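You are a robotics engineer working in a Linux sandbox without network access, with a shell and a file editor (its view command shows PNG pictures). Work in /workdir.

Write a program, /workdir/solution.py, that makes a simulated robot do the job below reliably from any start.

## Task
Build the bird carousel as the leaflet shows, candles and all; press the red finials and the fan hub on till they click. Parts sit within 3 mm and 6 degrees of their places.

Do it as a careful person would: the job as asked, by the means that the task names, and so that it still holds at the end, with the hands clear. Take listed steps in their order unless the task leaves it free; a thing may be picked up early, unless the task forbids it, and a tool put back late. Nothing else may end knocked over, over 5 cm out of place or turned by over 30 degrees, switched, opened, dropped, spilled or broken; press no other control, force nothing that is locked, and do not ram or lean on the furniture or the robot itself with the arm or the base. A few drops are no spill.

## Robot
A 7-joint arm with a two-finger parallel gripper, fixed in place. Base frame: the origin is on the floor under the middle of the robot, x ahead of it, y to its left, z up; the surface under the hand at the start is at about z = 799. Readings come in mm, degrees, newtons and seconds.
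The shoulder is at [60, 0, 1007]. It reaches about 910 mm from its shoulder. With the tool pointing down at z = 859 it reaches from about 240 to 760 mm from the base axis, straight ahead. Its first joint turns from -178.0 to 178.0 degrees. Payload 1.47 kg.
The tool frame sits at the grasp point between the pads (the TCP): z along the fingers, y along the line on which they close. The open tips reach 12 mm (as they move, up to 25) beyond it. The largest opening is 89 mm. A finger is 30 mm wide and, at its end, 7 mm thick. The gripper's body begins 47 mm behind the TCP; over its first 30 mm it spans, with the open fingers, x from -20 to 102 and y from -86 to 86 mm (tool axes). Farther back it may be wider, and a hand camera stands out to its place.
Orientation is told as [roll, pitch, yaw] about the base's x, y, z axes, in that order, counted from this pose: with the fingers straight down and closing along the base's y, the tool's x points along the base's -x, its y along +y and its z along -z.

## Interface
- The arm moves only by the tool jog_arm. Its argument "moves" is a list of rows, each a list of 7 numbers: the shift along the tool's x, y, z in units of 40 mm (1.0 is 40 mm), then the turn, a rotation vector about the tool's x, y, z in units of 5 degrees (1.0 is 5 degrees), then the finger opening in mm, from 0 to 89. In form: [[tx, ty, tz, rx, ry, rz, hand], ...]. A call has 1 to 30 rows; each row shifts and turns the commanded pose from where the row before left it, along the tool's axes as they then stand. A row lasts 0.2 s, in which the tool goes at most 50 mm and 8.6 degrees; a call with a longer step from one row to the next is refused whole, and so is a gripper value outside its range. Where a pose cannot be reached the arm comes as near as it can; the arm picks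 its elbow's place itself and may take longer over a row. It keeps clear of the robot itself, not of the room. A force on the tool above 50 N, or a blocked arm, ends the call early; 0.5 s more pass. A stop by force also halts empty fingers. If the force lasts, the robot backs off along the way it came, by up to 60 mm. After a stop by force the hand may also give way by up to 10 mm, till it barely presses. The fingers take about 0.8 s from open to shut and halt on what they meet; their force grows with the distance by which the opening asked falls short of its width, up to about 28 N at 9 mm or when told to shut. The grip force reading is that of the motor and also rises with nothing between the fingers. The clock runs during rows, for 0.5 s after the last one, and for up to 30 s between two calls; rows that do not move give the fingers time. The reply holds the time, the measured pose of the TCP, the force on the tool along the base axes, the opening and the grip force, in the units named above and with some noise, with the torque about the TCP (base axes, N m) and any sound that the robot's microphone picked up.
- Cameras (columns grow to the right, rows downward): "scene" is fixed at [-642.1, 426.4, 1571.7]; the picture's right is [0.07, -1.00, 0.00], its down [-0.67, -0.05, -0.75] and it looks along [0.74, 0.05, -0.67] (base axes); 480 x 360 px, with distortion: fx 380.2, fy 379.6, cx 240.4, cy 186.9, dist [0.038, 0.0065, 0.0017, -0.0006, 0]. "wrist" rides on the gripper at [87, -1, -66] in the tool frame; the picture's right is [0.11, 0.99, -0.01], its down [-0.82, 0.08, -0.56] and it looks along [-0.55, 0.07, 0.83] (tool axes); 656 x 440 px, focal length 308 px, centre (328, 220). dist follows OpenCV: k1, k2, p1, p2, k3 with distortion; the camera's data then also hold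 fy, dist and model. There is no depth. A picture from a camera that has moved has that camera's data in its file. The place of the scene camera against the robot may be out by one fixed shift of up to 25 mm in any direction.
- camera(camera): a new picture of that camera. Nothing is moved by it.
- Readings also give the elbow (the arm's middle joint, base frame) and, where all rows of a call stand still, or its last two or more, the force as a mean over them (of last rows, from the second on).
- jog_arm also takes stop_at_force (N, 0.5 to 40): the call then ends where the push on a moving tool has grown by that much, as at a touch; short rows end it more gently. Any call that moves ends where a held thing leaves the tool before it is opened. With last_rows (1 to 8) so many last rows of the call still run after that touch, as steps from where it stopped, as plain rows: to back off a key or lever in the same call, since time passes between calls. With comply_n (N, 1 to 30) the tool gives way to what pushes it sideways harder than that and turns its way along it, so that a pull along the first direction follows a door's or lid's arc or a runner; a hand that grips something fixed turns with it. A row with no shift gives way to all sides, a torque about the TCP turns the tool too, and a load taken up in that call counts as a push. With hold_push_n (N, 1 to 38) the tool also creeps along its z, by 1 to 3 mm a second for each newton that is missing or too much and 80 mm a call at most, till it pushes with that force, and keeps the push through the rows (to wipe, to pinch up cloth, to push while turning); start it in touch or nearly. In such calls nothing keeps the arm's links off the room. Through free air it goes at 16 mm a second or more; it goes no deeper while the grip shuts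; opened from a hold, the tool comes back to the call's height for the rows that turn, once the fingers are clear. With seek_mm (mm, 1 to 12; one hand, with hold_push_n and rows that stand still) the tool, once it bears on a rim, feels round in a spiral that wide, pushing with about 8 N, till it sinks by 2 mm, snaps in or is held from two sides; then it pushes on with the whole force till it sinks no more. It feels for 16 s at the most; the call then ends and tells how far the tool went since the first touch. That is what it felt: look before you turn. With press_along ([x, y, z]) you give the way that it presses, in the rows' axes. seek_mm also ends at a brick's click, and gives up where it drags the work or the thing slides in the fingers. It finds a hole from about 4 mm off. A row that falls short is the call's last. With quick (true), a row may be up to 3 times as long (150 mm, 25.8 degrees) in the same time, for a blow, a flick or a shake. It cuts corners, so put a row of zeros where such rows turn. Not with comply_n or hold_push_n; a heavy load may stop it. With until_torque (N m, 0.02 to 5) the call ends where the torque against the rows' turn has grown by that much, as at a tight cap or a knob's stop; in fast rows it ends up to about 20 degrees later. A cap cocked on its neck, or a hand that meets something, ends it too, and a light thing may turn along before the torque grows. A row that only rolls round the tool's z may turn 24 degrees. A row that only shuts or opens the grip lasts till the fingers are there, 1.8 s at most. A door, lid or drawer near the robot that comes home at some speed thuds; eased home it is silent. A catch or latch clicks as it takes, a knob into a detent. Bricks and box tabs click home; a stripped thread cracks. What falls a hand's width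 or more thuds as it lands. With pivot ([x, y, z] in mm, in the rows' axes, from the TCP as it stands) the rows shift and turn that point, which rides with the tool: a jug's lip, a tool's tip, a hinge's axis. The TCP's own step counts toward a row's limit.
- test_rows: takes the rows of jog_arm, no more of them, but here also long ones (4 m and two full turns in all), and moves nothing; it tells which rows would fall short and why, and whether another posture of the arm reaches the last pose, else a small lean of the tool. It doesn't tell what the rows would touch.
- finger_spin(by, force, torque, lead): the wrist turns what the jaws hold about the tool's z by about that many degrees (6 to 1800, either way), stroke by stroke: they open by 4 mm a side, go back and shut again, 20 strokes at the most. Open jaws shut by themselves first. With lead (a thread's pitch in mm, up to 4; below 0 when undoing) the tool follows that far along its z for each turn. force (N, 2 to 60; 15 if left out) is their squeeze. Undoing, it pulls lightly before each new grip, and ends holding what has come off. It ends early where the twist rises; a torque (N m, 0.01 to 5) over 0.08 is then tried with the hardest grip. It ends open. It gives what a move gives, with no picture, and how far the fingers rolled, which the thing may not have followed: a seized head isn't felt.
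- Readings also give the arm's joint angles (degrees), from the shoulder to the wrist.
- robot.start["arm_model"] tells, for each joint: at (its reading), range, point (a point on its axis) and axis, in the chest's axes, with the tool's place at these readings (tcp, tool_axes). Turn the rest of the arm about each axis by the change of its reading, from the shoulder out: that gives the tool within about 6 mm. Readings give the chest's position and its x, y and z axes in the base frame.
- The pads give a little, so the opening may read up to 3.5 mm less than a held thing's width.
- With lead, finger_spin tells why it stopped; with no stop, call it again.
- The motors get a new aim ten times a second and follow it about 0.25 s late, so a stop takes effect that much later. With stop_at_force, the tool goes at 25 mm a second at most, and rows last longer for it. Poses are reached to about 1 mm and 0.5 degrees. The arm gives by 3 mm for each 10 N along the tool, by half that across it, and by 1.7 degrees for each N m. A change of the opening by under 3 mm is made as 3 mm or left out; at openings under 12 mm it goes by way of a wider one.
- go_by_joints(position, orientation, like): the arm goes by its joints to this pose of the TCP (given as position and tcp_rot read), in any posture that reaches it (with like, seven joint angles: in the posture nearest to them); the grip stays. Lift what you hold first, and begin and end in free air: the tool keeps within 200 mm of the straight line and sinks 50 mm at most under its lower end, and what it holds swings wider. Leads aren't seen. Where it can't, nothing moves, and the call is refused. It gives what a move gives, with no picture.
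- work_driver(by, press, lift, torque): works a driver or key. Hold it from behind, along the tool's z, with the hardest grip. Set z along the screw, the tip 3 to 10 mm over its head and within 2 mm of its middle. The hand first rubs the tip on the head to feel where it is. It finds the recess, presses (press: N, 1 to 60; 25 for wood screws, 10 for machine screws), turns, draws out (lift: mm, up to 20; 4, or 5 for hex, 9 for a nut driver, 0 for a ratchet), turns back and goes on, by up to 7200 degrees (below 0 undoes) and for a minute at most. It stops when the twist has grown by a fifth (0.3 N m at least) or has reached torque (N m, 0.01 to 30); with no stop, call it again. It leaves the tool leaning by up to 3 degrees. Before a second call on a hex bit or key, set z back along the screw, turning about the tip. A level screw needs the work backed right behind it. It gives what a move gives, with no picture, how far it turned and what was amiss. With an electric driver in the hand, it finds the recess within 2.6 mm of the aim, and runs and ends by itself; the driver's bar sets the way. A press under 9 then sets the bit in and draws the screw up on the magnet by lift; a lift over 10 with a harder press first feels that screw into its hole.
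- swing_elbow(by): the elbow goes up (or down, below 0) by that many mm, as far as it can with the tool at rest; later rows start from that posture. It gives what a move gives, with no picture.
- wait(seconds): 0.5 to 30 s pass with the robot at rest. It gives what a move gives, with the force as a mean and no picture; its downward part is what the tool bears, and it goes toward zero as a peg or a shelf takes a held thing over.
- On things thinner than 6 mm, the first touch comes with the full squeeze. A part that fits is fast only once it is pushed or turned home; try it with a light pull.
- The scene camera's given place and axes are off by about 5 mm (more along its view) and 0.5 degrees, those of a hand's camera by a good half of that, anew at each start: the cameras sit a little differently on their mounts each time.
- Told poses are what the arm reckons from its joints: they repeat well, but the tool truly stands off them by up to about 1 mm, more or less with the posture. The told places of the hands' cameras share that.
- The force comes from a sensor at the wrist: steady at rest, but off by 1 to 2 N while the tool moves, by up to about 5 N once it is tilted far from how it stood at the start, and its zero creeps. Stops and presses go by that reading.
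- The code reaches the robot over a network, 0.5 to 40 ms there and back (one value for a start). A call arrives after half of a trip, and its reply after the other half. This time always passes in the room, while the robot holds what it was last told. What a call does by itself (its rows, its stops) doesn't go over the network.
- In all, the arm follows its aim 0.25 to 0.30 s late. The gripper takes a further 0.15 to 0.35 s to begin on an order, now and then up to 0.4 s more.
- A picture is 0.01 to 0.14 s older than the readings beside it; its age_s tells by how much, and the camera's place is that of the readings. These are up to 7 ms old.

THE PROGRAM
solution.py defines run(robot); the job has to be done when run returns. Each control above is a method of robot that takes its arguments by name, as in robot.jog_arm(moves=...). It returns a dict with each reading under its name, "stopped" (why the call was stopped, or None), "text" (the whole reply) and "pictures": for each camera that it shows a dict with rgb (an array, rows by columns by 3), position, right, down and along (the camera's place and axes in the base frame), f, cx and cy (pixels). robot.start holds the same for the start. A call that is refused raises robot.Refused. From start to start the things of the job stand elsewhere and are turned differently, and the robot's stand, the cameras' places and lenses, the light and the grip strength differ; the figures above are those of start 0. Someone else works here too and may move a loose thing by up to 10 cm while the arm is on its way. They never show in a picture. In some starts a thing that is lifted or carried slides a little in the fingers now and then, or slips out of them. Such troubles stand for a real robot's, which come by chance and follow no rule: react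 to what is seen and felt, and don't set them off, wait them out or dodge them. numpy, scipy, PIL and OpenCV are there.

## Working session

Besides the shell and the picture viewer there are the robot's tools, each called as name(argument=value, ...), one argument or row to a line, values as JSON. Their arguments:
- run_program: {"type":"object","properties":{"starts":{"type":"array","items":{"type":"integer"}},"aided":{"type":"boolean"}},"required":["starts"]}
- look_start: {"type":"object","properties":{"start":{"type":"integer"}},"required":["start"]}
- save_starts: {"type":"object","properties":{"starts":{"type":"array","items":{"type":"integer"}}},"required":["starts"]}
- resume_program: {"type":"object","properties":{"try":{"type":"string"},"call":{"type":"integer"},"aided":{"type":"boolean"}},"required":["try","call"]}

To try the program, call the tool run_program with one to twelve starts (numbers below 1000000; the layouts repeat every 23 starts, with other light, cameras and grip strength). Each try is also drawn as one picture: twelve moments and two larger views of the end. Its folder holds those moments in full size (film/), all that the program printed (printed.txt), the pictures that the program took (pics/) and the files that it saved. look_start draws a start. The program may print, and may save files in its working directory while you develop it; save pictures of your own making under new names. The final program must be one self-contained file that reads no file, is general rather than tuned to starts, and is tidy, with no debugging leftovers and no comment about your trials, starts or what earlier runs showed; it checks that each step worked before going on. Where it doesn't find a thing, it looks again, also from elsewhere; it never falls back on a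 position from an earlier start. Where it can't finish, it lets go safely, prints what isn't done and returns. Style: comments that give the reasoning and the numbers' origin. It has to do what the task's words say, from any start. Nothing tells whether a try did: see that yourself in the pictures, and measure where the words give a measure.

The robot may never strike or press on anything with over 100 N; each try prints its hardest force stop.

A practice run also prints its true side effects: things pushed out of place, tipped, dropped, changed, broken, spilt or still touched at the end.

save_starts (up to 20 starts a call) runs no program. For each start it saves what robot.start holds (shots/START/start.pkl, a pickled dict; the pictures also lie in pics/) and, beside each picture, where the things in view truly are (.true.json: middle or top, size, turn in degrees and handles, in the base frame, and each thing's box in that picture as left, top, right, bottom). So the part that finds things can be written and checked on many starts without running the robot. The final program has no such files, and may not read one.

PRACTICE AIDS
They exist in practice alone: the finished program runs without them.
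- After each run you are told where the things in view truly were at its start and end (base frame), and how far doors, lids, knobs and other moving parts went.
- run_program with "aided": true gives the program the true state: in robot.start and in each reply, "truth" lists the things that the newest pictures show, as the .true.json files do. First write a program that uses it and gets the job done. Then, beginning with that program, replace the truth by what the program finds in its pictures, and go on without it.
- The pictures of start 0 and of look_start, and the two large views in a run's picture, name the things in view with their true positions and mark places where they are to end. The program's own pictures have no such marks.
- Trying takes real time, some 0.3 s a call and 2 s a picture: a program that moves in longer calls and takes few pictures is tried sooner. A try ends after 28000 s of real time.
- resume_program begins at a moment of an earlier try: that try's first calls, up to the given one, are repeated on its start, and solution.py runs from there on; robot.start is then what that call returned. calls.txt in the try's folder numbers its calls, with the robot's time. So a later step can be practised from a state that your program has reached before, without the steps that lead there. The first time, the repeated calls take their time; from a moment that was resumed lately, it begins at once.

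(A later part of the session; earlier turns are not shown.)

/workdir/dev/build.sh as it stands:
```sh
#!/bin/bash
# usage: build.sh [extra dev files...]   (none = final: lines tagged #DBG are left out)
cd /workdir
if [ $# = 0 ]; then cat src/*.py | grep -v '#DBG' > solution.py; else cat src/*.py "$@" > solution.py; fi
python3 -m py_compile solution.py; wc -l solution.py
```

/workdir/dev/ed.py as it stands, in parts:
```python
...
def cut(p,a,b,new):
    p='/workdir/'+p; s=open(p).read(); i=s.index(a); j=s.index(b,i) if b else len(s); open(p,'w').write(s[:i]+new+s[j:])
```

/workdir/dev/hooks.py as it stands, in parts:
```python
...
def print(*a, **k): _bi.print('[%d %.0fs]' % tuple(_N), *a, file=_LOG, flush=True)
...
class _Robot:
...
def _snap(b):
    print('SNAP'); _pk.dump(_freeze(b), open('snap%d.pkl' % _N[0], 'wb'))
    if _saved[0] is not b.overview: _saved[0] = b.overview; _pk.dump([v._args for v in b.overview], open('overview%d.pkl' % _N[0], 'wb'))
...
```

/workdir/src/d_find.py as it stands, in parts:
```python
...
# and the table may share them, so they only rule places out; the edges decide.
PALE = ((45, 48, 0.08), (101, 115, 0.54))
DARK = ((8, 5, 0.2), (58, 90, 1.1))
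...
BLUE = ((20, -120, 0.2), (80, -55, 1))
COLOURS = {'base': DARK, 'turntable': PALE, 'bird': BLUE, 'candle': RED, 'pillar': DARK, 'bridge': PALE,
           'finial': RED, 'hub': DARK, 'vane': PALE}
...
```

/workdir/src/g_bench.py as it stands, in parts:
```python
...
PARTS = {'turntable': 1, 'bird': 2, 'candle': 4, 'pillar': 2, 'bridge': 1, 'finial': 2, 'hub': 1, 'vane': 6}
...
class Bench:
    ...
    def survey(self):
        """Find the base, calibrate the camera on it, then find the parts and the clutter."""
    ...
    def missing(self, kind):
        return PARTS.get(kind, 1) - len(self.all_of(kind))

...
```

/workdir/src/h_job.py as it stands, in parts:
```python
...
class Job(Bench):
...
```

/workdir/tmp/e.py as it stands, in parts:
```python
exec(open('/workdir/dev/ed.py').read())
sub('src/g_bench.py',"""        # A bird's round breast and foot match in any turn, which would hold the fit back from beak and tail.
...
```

```bash
cd /workdir && cat src/h_job.py
```

```text
# ---------------------------------------------------------------------------------------------
# The job
# ---------------------------------------------------------------------------------------------

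# For each kind: what it goes on, its places there, and how far it slides from the first touch to home.
BRIDGE_SEAT = SOCKET_TOP - PILLAR_FOOT + PILLAR_SHOULDER
SEATS = {
    'turntable': ('base', [shift(PLATE_TOP * Z)], SOCKET_TOP - PLATE_TOP),
    'bird': ('turntable', [shift(at + DISC_TOP * Z) @ turn(Z, bearing(at) + 90) for at in PINS], PIN_TOP - DISC_TOP),
    'candle': ('base', [shift(at + PLATE_TOP * Z) for at in CUPS], SOCKET_TOP - PLATE_TOP),
    'pillar': ('base', [shift(at + (SOCKET_TOP - PILLAR_FOOT) * Z) for at in SOCKETS], PILLAR_FOOT),
    'bridge': ('base', [shift(BRIDGE_SEAT * Z)], PLATE_TOP + SPINDLE_TOP - BRIDGE_SEAT),
    'finial': ('bridge', [shift(at + BRIDGE_TOP * Z) for at in SOCKETS], PILLAR_TOP - PILLAR_SHOULDER - BRIDGE_TOP),
    'hub': ('turntable', [shift(COLLAR_TOP * Z)], SPINDLE_TOP - COLLAR_TOP),
    'vane': ('hub', [turn(Z, 60 * k) @ shift((HUB_HOLE, 0, HUB_TOP)) for k in range(6)], VANE_PEG)}
CLICKING = ('finial', 'hub')
STOOD_IN = ('bird', 'candle', 'vane')      # nothing holds these down, and they can be set right at any time
PATIENCE = 24           # steps without a part more in place; finding a dropped part and turning it over takes about 8
# Where to try for a hole that is not where it was seen: rings a peg's play apart.
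FEELING = [0 * X] * 2 + [heading(a) for a in range(0, 360, 60)] + [2 * heading(a) for a in range(0, 360, 36)]


def rocks_over(part):
    """Whether it is a bird lying on its beak or a vane on its blade's edge; rocked over, both are easier to pinch."""
    up = part.pose[2, :3]
    return part.kind == 'bird' and up[0] < -0.1 or part.kind == 'vane' and up[1] < -0.94


class Job(Bench):
    # ----- Choosing

    def seats(self, part, exact=True):
        """The places in the carousel that are still free for a part, in every turn that will do."""
        kind = part.kind
        on, seats, _ = SEATS[kind]
        taken = [body.pose[:3, 3] for body in self.besides(part) if body.kind == kind]
        places = []
        for parent, seat, yaw in itertools.product(self.built, seats, SAME_TO_HOLD.get(kind, ROUND)):
            seat = pose(seat[:3, :3], seat[:3, 3] * self.scale) @ turn(Z, yaw)
            if parent.kind == on and all(norm((parent.pose @ seat)[:3, 3] - point) > 8 for point in taken):
                # Turntable and hub spin freely, but if the hand can, they go on as the leaflet draws them.
                unlike = exact and yaw % {'turntable': 180, 'hub': 60}.get(kind, 1) > 0
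                places.append(Place(parent.pose @ seat, 5 * unlike, (parent, seat)))
        return places

    def entry(self, kind):
        return SEATS[kind][2] * self.scale

    def free_spot(self, part):
        """The place on the table with the most room for a leaning hand."""
        foot = self.on_table(self.kinematics.shoulder)
        spots = foot + lattice(600, 20)
        spots = spots[(self.inland(spots) > 90) & np.any([view.shows(spots) for view in self.overview], 0)]
        points = self.planner(part).room.points[::5]
        return max(spots, key=lambda spot: np.min(norm((points - spot)[:, :2]) - 0.6 * (points[:, 2] - self.table))
                   - abs(norm(spot - foot) - 470) / 8)

    def lay_bys(self, part):
        return self.ways_to_lay(part, tuple(self.free_spot(part)))

    @functools.cache
    def ways_to_lay(self, part, spot):
        """Poses at a spot to let go of a part in; each costs as much as going on from how it will then lie."""
        alike = SAME_TO_HOLD.get(part.kind, ROUND)
        downs = np.array([apply(turn(Z, yaw) @ turn(Y, tilt), Z) for tilt in range(2, 180, 8)
                          for yaw in np.arange(0, 1 if alike is ROUND else 360 / len(alike), 8 / heading(tilt)[1])])
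        ends, falls = part.shape.topple(downs)
        rests = np.argmax(angle(ends[:, None], ends) < 22, 1)

        @functools.cache
        def onward(rest, yaw):
            T = set_down(part.shape, turn(Z, yaw) @ inv(frame(-ends[rest], (1, 2, 3))), spot)
            plan = self.plan_from(part, T, self.seats(part, False))
            return T, min(plan.cost, 20) if plan else 20 + angle(ends[rest], -Z) / 6

        places = []
        for (down, rest, fall), yaw in itertools.product(zip(downs, rests, falls), range(0, 360, 45)):
            # The fingers jog it as they open and it may swing on past a shallow rest, so it is judged by
            # the worst that some degrees either way can do; the more of them, the longer this has gone on.
            margin = min(20 + self.idle, 10 + 2 * angle(down, ends[rest]))
            near = (angle(downs, down) < margin) | (angle(downs, ends[rest]) < 12)
            cost = fall / 2 + max(onward(other, yaw)[1] for other in set(rests[near]))
            T = set_down(part.shape, onward(rest, yaw)[0] @ swing(down, ends[rest]), spot)
            places += [Place(T @ turn(Z, same), cost) for same in alike]
        least = min(place.cost for place in places)
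        return [Place(place.pose, place.cost - least) for place in places]

    def plan_from(self, part, T, goals):
        starts = [Place(T @ turn(Z, yaw)) for yaw in SAME_TO_HOLD.get(part.kind, ROUND)]
        # A bird that has to go back under the bridge may leave room only for a pinch from beak to tail.
        grasps = grasps_for(part.kind, part.shape, goals[0].seat is None or part.kind == 'bird' and not self.to_do('bridge'))
        return self.planner(part).plan(grasps, starts, goals, self.entry(part.kind) + 35)

    def can_take(self, part, T):
        return self.plan_from(part, T, [Place(T)]) is not None

    def plan(self, part):
        """A plan to bring the part to its place or, if it lies too awkwardly for that, to turn it over."""
        plan = self.plan_from(part, part.pose, self.seats(part, False))
        # A round bird at the very edge of the pads could pop out; turned first, it can mostly be held better.
        poor = plan is None or (part.kind == 'bird' and plan.grasp.cost > 2.2 and not self.idle)
        if poor and self.can_take(part, part.pose):
            plan = self.plan_from(part, part.pose, self.lay_bys(part)) or plan
        return plan

    def choose(self, kind):
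        """The part of a kind to take next and its plan, which is None if no part can be got at."""
        def covered(part):
            points = part.points
            others = np.vstack([body.points for body in self.besides(part) if body.kind in PARTS])
            distance, k = cKDTree(points[:, :2]).query(others[:, :2])
            return np.any((distance < 1) & (others[:, 2] > points[k, 2]))

        # What lies askew has few grasps, so it goes first, while the carousel still has the most room.
        options = []
        for part in sorted(self.loose(kind), key=lambda body: (covered(body), round(body.pose[2, 2], 1))):
            lying = part.pose[2, 2] < 0.995 and part.middle[2] < self.table + 60
            if lying and kind in ('vane', 'pillar', 'finial'):
                # From high up, a vane on its back can pass for one the right way up, a pillar's top
                # for its foot, and a finial on its shoulder for one on its side.
                part = self.look_afresh(part, 30)
            plan = self.plan(part)
            if plan:
                options.append((plan.cost, (part, plan)))
                if plan.cost < 3 or part.pose[2, 2] < 0.995:
                    break
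        return cheapest(options) if options else (part, None)

    # ----- Handling

    def come_near(self, visit, stop):
        """Go to one of a visit's stops, looking on the way. If that fails, the visit stays shunned."""
        self.shunned.append(visit.stops[0])
        views = self.come_to(visit.stops[stop], visit.joints[stop])
        self.shunned.pop()
        return views

    def reach_for(self, part, plan):
        """Lay the open fingers round a part. Returns the plan, made anew if from close by it lies otherwise, and the tool pose."""
        arm = self.arm
        for _ in range(3):
            arm.opening, on_part = plan.take.opening, inv(part.pose) @ plan.take.stops[0]
            views = self.come_near(plan.take, 1)
            self.confirm(part, views)
            tool = part.pose @ on_part
            if part.kind == 'turntable':
                self.find_pins(part, views)
            print('reach spare %.2f' % self.room(part).spare(tool, arm.opening))  #DBG
            if self.room(part).spare(tool, arm.opening) > -0.3:     # the arm's give takes up a graze of 1 mm
                arm.jog(tool, step=5, stop_at_force=6)
                return plan, tool
            plan = self.plan(part)
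            if plan is None:
                break
        raise Trouble(f'a {part.kind} lies more awkwardly than it seemed')

    def take(self, part, plan, tool):
        arm, visit = self.arm, plan.take
        self.shunned.append(tool)
        if apart(arm.tool, tool)[0] > 3:
            raise Trouble(f'the hand met something on its way to a {part.kind}')
        arm.grip(plan.grasp.width - 16)         # the full squeeze comes at 9 mm under the width
        print('took', part.kind, 'gap', arm.gap, 'width %.1f' % plan.grasp.width, 'off', (inv(tool) @ arm.tool)[:3, 3])  #DBG
        # A vane's stem gets up to 6.5 mm narrower as it rolls.
        if not -(7.5 if part.kind == 'vane' else 2.5) < arm.gap - plan.grasp.width < 2.5 or arm.gap < 3:
            arm.grip(visit.opening)
            raise Trouble(f'the fingers did not close on a {part.kind} as they should')
        self.shunned.pop()
        # Closing, the pads centre the part between them, but do not move it along them.
        self.held, self.taken_at = part, visit
        self.hold = self.first_hold = shift((inv(arm.tool) @ tool)[:3, 3] * (1, 0, 1)) @ inv(tool) @ part.pose
        arm.move(shift(LIFT * Z) @ arm.aim, step=8)
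        if self.refit_held(self.look()) < 0.25:
            arm.jog(tool, step=5, stop_at_force=3)
            self.let_go(visit.opening)
            self.look_afresh(part, 60)
            raise Trouble(f'a {part.kind} did not sit in the fingers as it should')
        self.carry_inland()

    def let_go(self, opening):
        arm, part = self.arm, self.held
        part.pose, self.held = arm.tool @ self.hold, None
        arm.grip(max(opening, arm.gap + 4))
        arm.move(arm.aim @ shift(-BACK_OFF * Z), step=10)

    def visit_with_held(self, places, rise):
        """Where nothing else will do, as between two vanes, the fingers may graze something as they open."""
        planner, on_part = self.planner(), inv(self.hold)
        return planner.to_give(on_part, self.arm.gap, places, rise) or planner.to_give(on_part, self.arm.gap - 4, places, rise)

    def set_aside(self):
        """Put the held part down on free table, or else where it came from, and see how it has come to rest."""
        arm, part = self.arm, self.held
        # A part may catch on a finger as the hand draws back, so that should not be towards the table's edge.
        places, behind = self.lay_bys(part), apply(inv(self.hold), -BACK_OFF * Z)
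        risks = np.maximum(3.5 - self.inland(np.array([apply(place.pose, behind) for place in places])) / 20, 0)
        visit = self.visit_with_held([Place(place.pose, place.cost + risk) for place, risk in zip(places, risks)], LIFT)
        visit = visit or self.taken_at
        self.shunned.append(visit.stops[0])
        self.travel((visit.stops[2], visit.joints[2]))
        if visit.place.cost < 15:       # a mere makeshift stays shunned, so that the next one is another
            self.shunned.pop()
        if not arm.jog(shift(8 * Z) @ visit.stops[0], step=5, stop_at_force=4):
            arm.jog(visit.stops[0], step=1.2, stop_at_force=2)
        self.let_go(visit.opening)
        self.look_afresh(part, 60)

    def visit_to_push(self, part, way):
        """Where to set the shut fingertips down behind a part, to push it along `way`; None without room."""
        planner, lane = self.planner(part), frame(Z, way, self.on_table(part.middle))
        x, y, z = apply(inv(lane), part.points).T
        rear = x[(np.abs(y) < 4) & (z > 4)].min(initial=0)
        places = [Place(lane @ shift((rear - back, side, 2 + abs(lean) / 8)) @ turn(Z, yaw) @ turn(X, lean),
                        back / 4 + abs(side) / 2)
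                  for back, side, yaw, lean in itertools.product((12, 16, 20), (0, -4, 4, -7, 7), range(0, 360, 90),
                                                                 range(-30, 31, 15))]
        # The hand needs room all along its way, so the things round it are smeared the other way.
        smeared = [planner.room.points - t * way for t in (0, 0.4, 0.8, 1.2)]
        planner.room = Room(np.vstack(smeared + [part.points]), self.table)
        return planner.visit(planner.options(frame(-Z, X, tip_reach(0) * Z), 0, places), [0], LIFT)

    def push_clear(self, part):
        """Push a part away from what it lies too close to, but not towards the table's edge."""
        arm, others, points = self.arm, cKDTree(self.room(part).points), part.points[::4]

        def inland(way):
            return self.inland(points + way).min()

        def crowding(way):
            return sum(np.mean(1 / (others.query(points + t * way)[0] + 2) ** 2) for t in (0.15, 0.4, 0.7, 1))

        ways = [length * heading(a) for length in (20, 40) for a in ROUND]
        ways = sorted((way for way in ways if inland(way) > min(20, inland(0))), key=crowding)
        # If the hand has no room for any of the good ways, even a nudge along or against something is a change.
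        for way in sorted(ways[:16], key=lambda way: not self.can_take(part, shift(way) @ part.pose)) + ways[16:]:
            visit = self.visit_to_push(part, way)
            if visit:
                arm.opening = 0
                self.confirm(part, self.come_near(visit, 2))
                self.shunned.append(visit.stops[0])     # a second push should be another one
                arm.jog(visit.stops[0], step=4, stop_at_force=3)
                print('shove down', (arm.tool - visit.stops[0])[:3, 3], way)  #DBG
                if apart(arm.tool, visit.stops[0])[0] < 3:
                    arm.jog(shift(way + 5 * unit(way)) @ arm.aim, step=3, stop_at_force=5)
                print('shove end', (arm.tool - visit.stops[0])[:3, 3], arm.force)  #DBG
                arm.move(shift(-3 * unit(way)) @ arm.aim, shift(LIFT * Z - 3 * unit(way)) @ arm.aim, step=8)
                self.stale = crowding(way) > crowding(0 * way) / 2      # that may have pushed other things along
                self.look_afresh(part, 70)
                return
        self.stale = True
        raise Trouble(f'the hand cannot get at a {part.kind}')

    def short_of(self, goal):
        """How far the held part still is above a pose. One that has slipped may have dropped right in."""
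        return -np.inf if self.slipped() else (self.arm.tool @ self.hold - goal)[2, 3]

    def lower(self, aim, entry, force, enough):
        """Feel the held part into its hole; it begins to enter `entry` mm above the pose that aim() sees."""
        arm, goal = self.arm, aim([])
        for attempt, offset in enumerate(FEELING):
            arm.line_up(shift(offset) @ goal @ shift((entry + 3) * Z) @ inv(self.hold),
                        apply(self.hold, self.held.shape.low[2] * Z))
            tip = lambda: apply(arm.tool @ self.hold, self.held.shape.low[2] * Z) - apply(goal, self.held.shape.low[2] * Z)  #DBG
            e0 = tip()  #DBG
            arm.jog(shift(-(entry + 2 + force / 3) * Z) @ arm.aim, step=1.2, stop_at_force=force)
            print('lower', self.held.kind, attempt, offset[:2], 'before', e0, 'after', tip(), 'entry %.1f' % entry)  #DBG
            if self.short_of(goal) < enough:
                return goal
            arm.move(shift(round(entry + 3 - self.short_of(goal)) * Z) @ arm.aim)
            if attempt % 7 == 0:
                view = self.look()
                self.refit_held(view)
                goal = aim([view])
        raise Trouble(f'a {self.held.kind} did not find its hole')

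    def slipped(self):
        return self.held is not None and self.arm.gap < self.arm.opening + 3

    def give(self):
        """Put the held part into a free place of its kind. Returns False if this grasp does not allow it."""
        arm, part = self.arm, self.held
        entry = self.entry(part.kind)
        for _ in range(4):
            visit = self.visit_with_held(self.seats(part), entry + 35)
            if visit is None:
                return False
            parent, seat = visit.place.seat
            views = self.come_near(visit, 2)
            self.refit_held(views[-1])
            self.refit_carousel(views)

            def aim(more):
                self.confirm(parent, views + more)
                return parent.pose @ seat

            if max(apart(aim([]) @ inv(self.hold), visit.stops[0])) < 5:
                break
        if part.kind == 'bridge':
            for body in self.all_of('turntable') + self.all_of('pillar'):
                self.refit(body, views)
            tops = [apply(body.pose, PILLAR_TOP * self.scale * Z) for body in self.all_of('pillar')]  #DBG
            tip = apply(self.all_of('turntable')[0].pose, (SPINDLE_TOP - 6) * self.scale * Z)
            goal = parent.pose @ seat
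            print('bridge', tip - goal[:3, 3], np.mean(tops, 0) - goal[:3, 3], wrap(bearing(tops[0] - tops[1]) - bearing(goal[:3, 0]), 180), norm(tops[0] - tops[1]) / self.scale)  #DBG
            self.lower(lambda more: shift((tip - goal[:3, 3]) * (1, 1, 0) + 24 * self.scale * Z) @ goal, entry - 24 * self.scale, 3, 2)
            entry = 20 * self.scale
        clicks = arm.clicks
        goal = self.lower(aim, entry, 3 if part.kind in ('bird', 'vane') else 7, entry - 3.5)
        if part.kind in CLICKING:
            # The pads hold about 16 N. A tighter fit slides in them and is pressed from above afterwards,
            # for a finger that slid down onto the bridge's end would lever the far pillar out.
            arm.push(25, lambda: arm.clicks > clicks or self.short_of(goal) < -0.5)
        else:
            arm.push(12, lambda: self.short_of(goal) < 1.2)
            if self.short_of(goal) > 6.5 * self.scale:      # a pillar that is upside down stops 8 mm short
                raise Trouble(f'a {part.kind} did not go all the way in')
        print('short', self.short_of(goal))  #DBG
        self.let_go(visit.opening)
        part.pose, part.parent, part.seat, part.fast = goal, parent, seat, part.kind in CLICKING and arm.clicks > clicks
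        self.built.append(part)
        self.check_seated(part)
        return True

    def seated(self, part):
        """Whether a part is believed to be within the task's 3 mm and 6 degrees, with a margin for the camera.

        A peg that is home holds its part within 4 degrees; only a bird can turn farther, on its round pin.
        """
        off = inv(part.parent.pose @ part.seat) @ part.pose
        proud = part.kind in CLICKING and not part.fast     # it may stand high till it is pressed
        print('seated', part.kind, off[:3, 3], np.degrees(rotvec(off)))  #DBG
        return (norm(off[:3, 3] * (1, 1, not proud)) < 2.5 and angle(off[:3, 2], Z) < 5.5
                and (part.kind != 'bird' or abs(bearing(off[:3, 0])) < 4.5))

    def check_seated(self, part):
        """See that a part is in its place, from here or else from other sides; if not, it counts as loose again."""
        views, facing = [self.look()], bearing(part.middle - self.kinematics.shoulder)
        if part.kind in ('bird', 'vane'):       # these show little from behind the hand, and best from above
            views += self.look_at(part.middle, 220, leans=(20,))
        for side in (-90, 90, 0, None):
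            self.refit_carousel(views)
            self.refit(part.parent, views)
            seen = self.refit(part, views)
            if seen and self.seated(part):
                return
            if side is not None:
                views += self.look_at(part.middle, 240, facing + side + np.array([-30, 0, 30]), (-20, 0))
        if not part.fast:       # pulling at a part that has clicked would lift all that it is fixed to
            self.built.remove(part)
            part.parent = None
            if not seen:
                self.stale = True
                self.lose(part)
        raise Trouble(f'a {part.kind} did not stay in its place')

    def touch(self, part, spot, yaws, confirm, run_up=14 * Z):
        """Come down on a spot (a pose) with the shut fingertips, till they meet the part. Returns whether there was room."""
        arm, tips, before = self.arm, frame(-Z, X, tip_reach(0) * Z), part.middle
        visit = self.planner(part).to_give(tips, 0, [Place(spot @ turn(Z, yaw)) for yaw in yaws], LIFT)
        if visit is None:
            return False
        arm.opening = 0
        confirm(self.come_near(visit, 2))
        if norm(part.middle - before) > 5:
            raise Trouble(f'a {part.kind} is not where it was')
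        tool = shift(part.middle - before) @ visit.stops[0]
        arm.move(shift(run_up) @ tool)
        arm.jog(shift(-5 * unit(run_up)) @ tool, step=1.5, stop_at_force=3)
        print('press touch', (arm.tool - tool)[:3, 3])  #DBG
        return True

    def rock(self, part):
        """Rock a part over into the next way of lying, by pressing on its high end. Returns whether there was room."""
        if part.kind == 'bird':
            high = apply(part.pose, TAIL * self.scale)
            spot, run_up = frame(Z, part.pose[:3, 2], self.on_table(high) + 11 * self.scale * Z), 14 * Z
        else:       # the fingertips follow the blade's upper edge round its lower one
            high, low = apply(part.pose, BLADE_EDGES * self.scale)
            across = heading(bearing(high - low))
            spot = frame(Z, across, low + norm(high - low) * across + 12 * Z)
            run_up = 1.3 * (high - spot[:3, 3])
        if not self.touch(part, spot, (0, 180), lambda views: self.confirm(part, views), run_up):
            return False
        self.arm.move(shift(15 * Z) @ self.arm.aim, step=2)
        self.look_afresh(part, 30 if part.kind == 'bird' else 60)
        return True

    def press(self, part):
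        """Press a part home with the shut fingertips, till it clicks; push fits take up to 35 N."""
        arm, clicks = self.arm, self.arm.clicks
        if not self.touch(part, part.pose @ shift(part.shape.high[2] * Z), ROUND, self.refit_carousel):
            raise Trouble(f'there is no room to press a {part.kind}')
        part.fast = arm.push(40, lambda: arm.clicks > clicks)
        arm.move(shift(LIFT * Z) @ arm.aim)
        self.check_seated(part)

    # ----- The whole job

    def to_do(self, kind):
        return PARTS[kind] - sum(body.kind == kind and body.fast == (kind in CLICKING) for body in self.built)

    def advance(self, kind):
        """Do the next thing that is needed for a kind, from whatever state the last one has left."""
        if self.slipped():
            part, self.held = self.held, None
            part.pose, self.stale = self.arm.tool @ self.hold, True
            self.lose(part)
        self.stale |= self.idle % 7 == 6        # going round in circles may come from a wrong idea of the table
        self.back_away()
        unpressed = [body for body in self.built if body.kind in CLICKING and not body.fast]
        if self.base is None:
            self.survey()
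        elif self.held:
            self.set_aside()
        elif self.stale:
            self.survey_again()
        elif unpressed:
            self.press(unpressed[0])
        elif self.missing(kind):
            self.hunt(kind)
        else:
            part, plan = self.choose(kind)
            if rocks_over(part) and not (plan and plan.give.place.seat) and self.rock(part):
                return
            if plan:
                plan, tool = self.reach_for(part, plan)
                self.take(part, plan, tool)
                if plan.give.place.seat:
                    self.give()
            elif self.idle:
                self.push_clear(part)
            else:
                self.stale = True       # a nook between parts that are gone by now may have passed for clutter

    def inspect(self):
        """Look at the carousel from all round. Parts that are merely stood in may have been jogged."""
        views = self.look_round_carousel()
        self.refit_carousel(views)
        doubted = [part for part in self.built[1:] if not (self.refit(part, views) and self.seated(part))]
        print('INSPECT', [part.kind for part in doubted])  #DBG
        for part in doubted:
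            if part.kind in STOOD_IN:
                self.check_seated(part)
            else:
                print(f'A {part.kind} was put in its place, but can no longer be seen to be there.')

    def build(self):
        """Work through the leaflet's steps in their order, for as long as that makes headway."""
        least, step = np.inf, None
        while self.idle < PATIENCE:
            left = [kind for kind in PARTS for _ in range(self.to_do(kind))]
            after_mishap = len(left) < least and self.idle > 1      # a dropped part may have jogged others
            least, self.idle = min(least, len(left)), 0 if len(left) < least else self.idle + 1
            try:
                if after_mishap or step in STOOD_IN and step not in left:
                    self.inspect()
                if not left:
                    return
                step = left[0]
                self.advance(step)
            except (Trouble, self.arm.robot.Refused) as trouble:
                print(f'Looking again: {trouble}.')

    def finish(self):
        """Put down whatever is still held, lift the hand clear, and tell what is not done."""
        arm = self.arm

        def put_down_here():
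            if self.held and not self.slipped():
                arm.jog(shift((self.table - arm.tool[2, 3]) * Z) @ arm.tool, step=5, stop_at_force=3)
                self.let_go(arm.gap + 8)

        holding = self.held is not None and not self.slipped()
        for step in [self.back_away] + [self.set_aside] * holding + [put_down_here, self.go_aloft]:
            try:
                step()
            except (Trouble, self.arm.robot.Refused) as trouble:
                print(f'While clearing up: {trouble}.')
        left = [f'{self.to_do(kind)} of {count} {kind}' for kind, count in PARTS.items() if self.to_do(kind)]
        print(f'Not in place: {", ".join(left)}.' if left else 'The carousel is built.')


def run(robot):
    job = Job(robot)
    try:
        job.build()
    finally:
        job.finish()
```

```bash
cd /workdir && cat dev/t_light.py dev/common.py dev/ed.py; python3 - <<'E'
import cv2,numpy as np,glob
ims=[]
for s in (203,276,221,277,255,243,228,200,260,238,211,271):
    f=sorted(glob.glob(f'/workdir/shots/{s}/pics/*wrist.png'))[0]
    im=cv2.resize(cv2.imread(f),(328,220)); cv2.putText(im,str(s),(3,16),0,.6,(0,255,0),2); ims.append(im)
cv2.imwrite('/workdir/tmp/m.png',np.vstack([np.hstack(ims[k:k+4]) for k in (0,4,8)]))
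E
```

```text
exec(open('/workdir/dev/common.py').read())
R=[]
for s in sorted(map(int,os.listdir('shots'))):
    d=pickle.load(open('shots/%d/start.pkl'%s,'rb')); rgb=d['pictures']['wrist']['rgb'].astype(np.float32)/255
    lab=cv2.cvtColor(rgb,cv2.COLOR_RGB2Lab); L=lab[...,0]; lo,hi=np.percentile(L,[60,90]); m=(L>lo)&(L<hi); c=np.median(lab[m],0)
    noise=np.median(np.abs(L-cv2.GaussianBlur(L,(0,0),1))[m]); g=np.hypot(cv2.Sobel(L,-1,1,0),cv2.Sobel(L,-1,0,1)); B=cv2.GaussianBlur(L,(0,0),2); g2=np.hypot(cv2.Sobel(B,-1,1,0),cv2.Sobel(B,-1,0,1))
    R.append((s,c[0],bearing(c[1:]),np.hypot(*c[1:])/(c[0]+16)*100,noise*100,np.percentile(g,99.5)/np.percentile(g2,99.5)*100,d['position'][2]))
R=np.array(R)
for k,n in enumerate('L hue sat noise sharp z'.split(),1):
    o=R[np.argsort(R[:,k])]; f=lambda A:' '.join('%d:%d'%(r[0],r[k]) for r in A)
    print(n,f(o[:5]),'... %d ...'%np.median(o[:,k]),f(o[-6:]))
import os
os.environ.setdefault('OMP_NUM_THREADS','1'); os.environ.setdefault('OPENBLAS_NUM_THREADS','1')
import sys,json,pickle,glob,time
for _f in sorted(glob.glob('/workdir/src/*.py')): exec(compile(open(_f).read(),_f,'exec'))
np.set_printoptions(suppress=True,precision=2,linewidth=160)
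R0=np.diag([-1.,1,-1])
def toolpose(r): return pose(Rotation.from_euler('xyz',r['tcp_rot'],degrees=True).as_matrix()@R0,r['position'])
def grid(ims,cols,out):
    H=max(i.shape[0] for i in ims);W=max(i.shape[1] for i in ims)
    ims=[np.dstack([i]*3) if i.ndim==2 else i for i in ims]
    ims=[np.pad(np.clip(i,0,255).astype(np.uint8),((0,H-i.shape[0]),(0,W-i.shape[1]),(0,0))) for i in ims]
    while len(ims)%cols: ims.append(ims[0]*0)
    cv2.imwrite(out,np.vstack([np.hstack(ims[i:i+cols]) for i in range(0,len(ims),cols)]))
def bgr(lab): return np.clip(cv2.cvtColor(lab.astype(np.float32),cv2.COLOR_Lab2BGR)*255,0,255).astype(np.uint8)
def label(im,t,at=(3,14)):
    cv2.putText(im,t,at,0,0.45,(0,0,0),3); cv2.putText(im,t,at,0,0.45,(255,255,255),1); return im
def overlay(view,bodies,others=(),size=400,text='',pad=12):
    U=[view.project(apply(b.pose,view.contour(b,[o for o in others if o is not b])[0])) for b in bodies]
    uv=np.vstack(U)
    if len(uv)<2: uv=np.array([[0,0],[656,440.]])
    c=(uv.min(0)+uv.max(0))/2; h=np.ptp(uv,axis=0).max()/2+pad; k=size/2/h
    M=-np.array([[k,0,size/2-k*c[0]],[0,k,size/2-k*c[1]]]); M[:,2]+=size
    im=cv2.warpAffine(bgr(view.lab),M,(size,size),flags=cv2.INTER_CUBIC)
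    for i,u in enumerate(U):
        for p in u@M[:,:2].T+M[:,2]: cv2.circle(im,tuple(int(round(a*16)) for a in p),8,[(0,255,0),(255,255,0),(255,0,255),(0,255,255)][i%4],-1,cv2.LINE_AA,4)
    return label(im,text)
def start_truth(s):
    th={}
    for c in ('scene','wrist'):
        for t in json.load(open(f'/workdir/shots/{s%23}/pics/000_{c}.true.json'))['things']: th[(t['name'],tuple(t['centre']))]=t
    return list(th.values())
KIND={'carousel turntable':'turntable','little blue bird':'bird','turned pillar':'pillar','bridge bar':'bridge','fan vane':'vane','little red candle':'candle','red finial':'finial','fan hub':'hub','carousel base':'base'}
def survey(s):
    log=pickle.load(open(sorted(glob.glob(f'/workdir/runs/0[01]?_start{s}/survey.pkl'))[-1],'rb'))
    views=[View(l['pic'],toolpose(l['read']),89) for l in log]
    th={}
    for l in log:
        tr=l['truth'] or []
        if isinstance(tr,dict): tr=tr.get('things',[])
        for t in tr: th[(t['name'],tuple(np.round(np.array(t.get('centre',t.get('top',[0,0,0])))/8)))]=t
    return views,list(th.values())
def sub(p,a,b):
    p='/workdir/'+p; s=open(p).read(); assert s.count(a)>=1,(p,a); open(p,'w').write(s.replace(a,b))
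def cut(p,a,b,new):
    p='/workdir/'+p; s=open(p).read(); i=s.index(a); j=s.index(b,i) if b else len(s); open(p,'w').write(s[:i]+new+s[j:])
```

View /workdir/tmp/m.png

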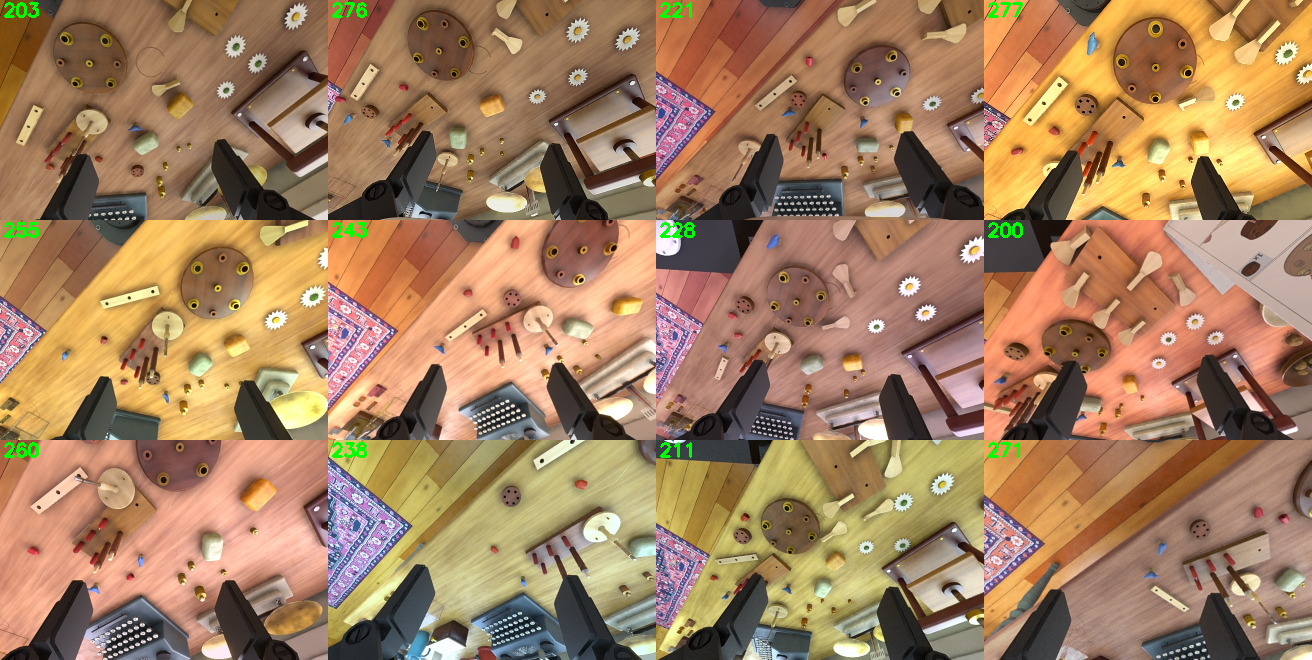

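```bash
cd /workdir && cat > dev/x_survey.py <<'E'
def run(robot):
    r=_Robot(robot); b=Job(r)
    try:
        b.survey()
    except Exception: print(_tb.format_exc()); _bi.print('CRASH')
    _bi.print('missing',{k:b.missing(k) for k in PARTS if b.missing(k)})
    print('real',_time.time()-_T0,'cpu',_time.process_time())
    _pk.dump(r.calls,open('calls.pkl','wb')); _snap(b)
E
python3 - <<'E'
exec(open('/workdir/dev/ed.py').read())
cut('src/d_find.py',"PALE = (","COLOURS =","""PALE = ((45, 40, 0.04), (101, 120, 0.56))
DARK = ((8, -10, 0.15), (66, 95, 1.1))
RED = ((15, -5, 0.5), (72, 55, 2))
BLUE = ((20, -140, 0.15), (85, -50, 1))
""")
E
dev/build.sh dev/hooks.py dev/x_survey.py
```

```text
2356 solution.py
```

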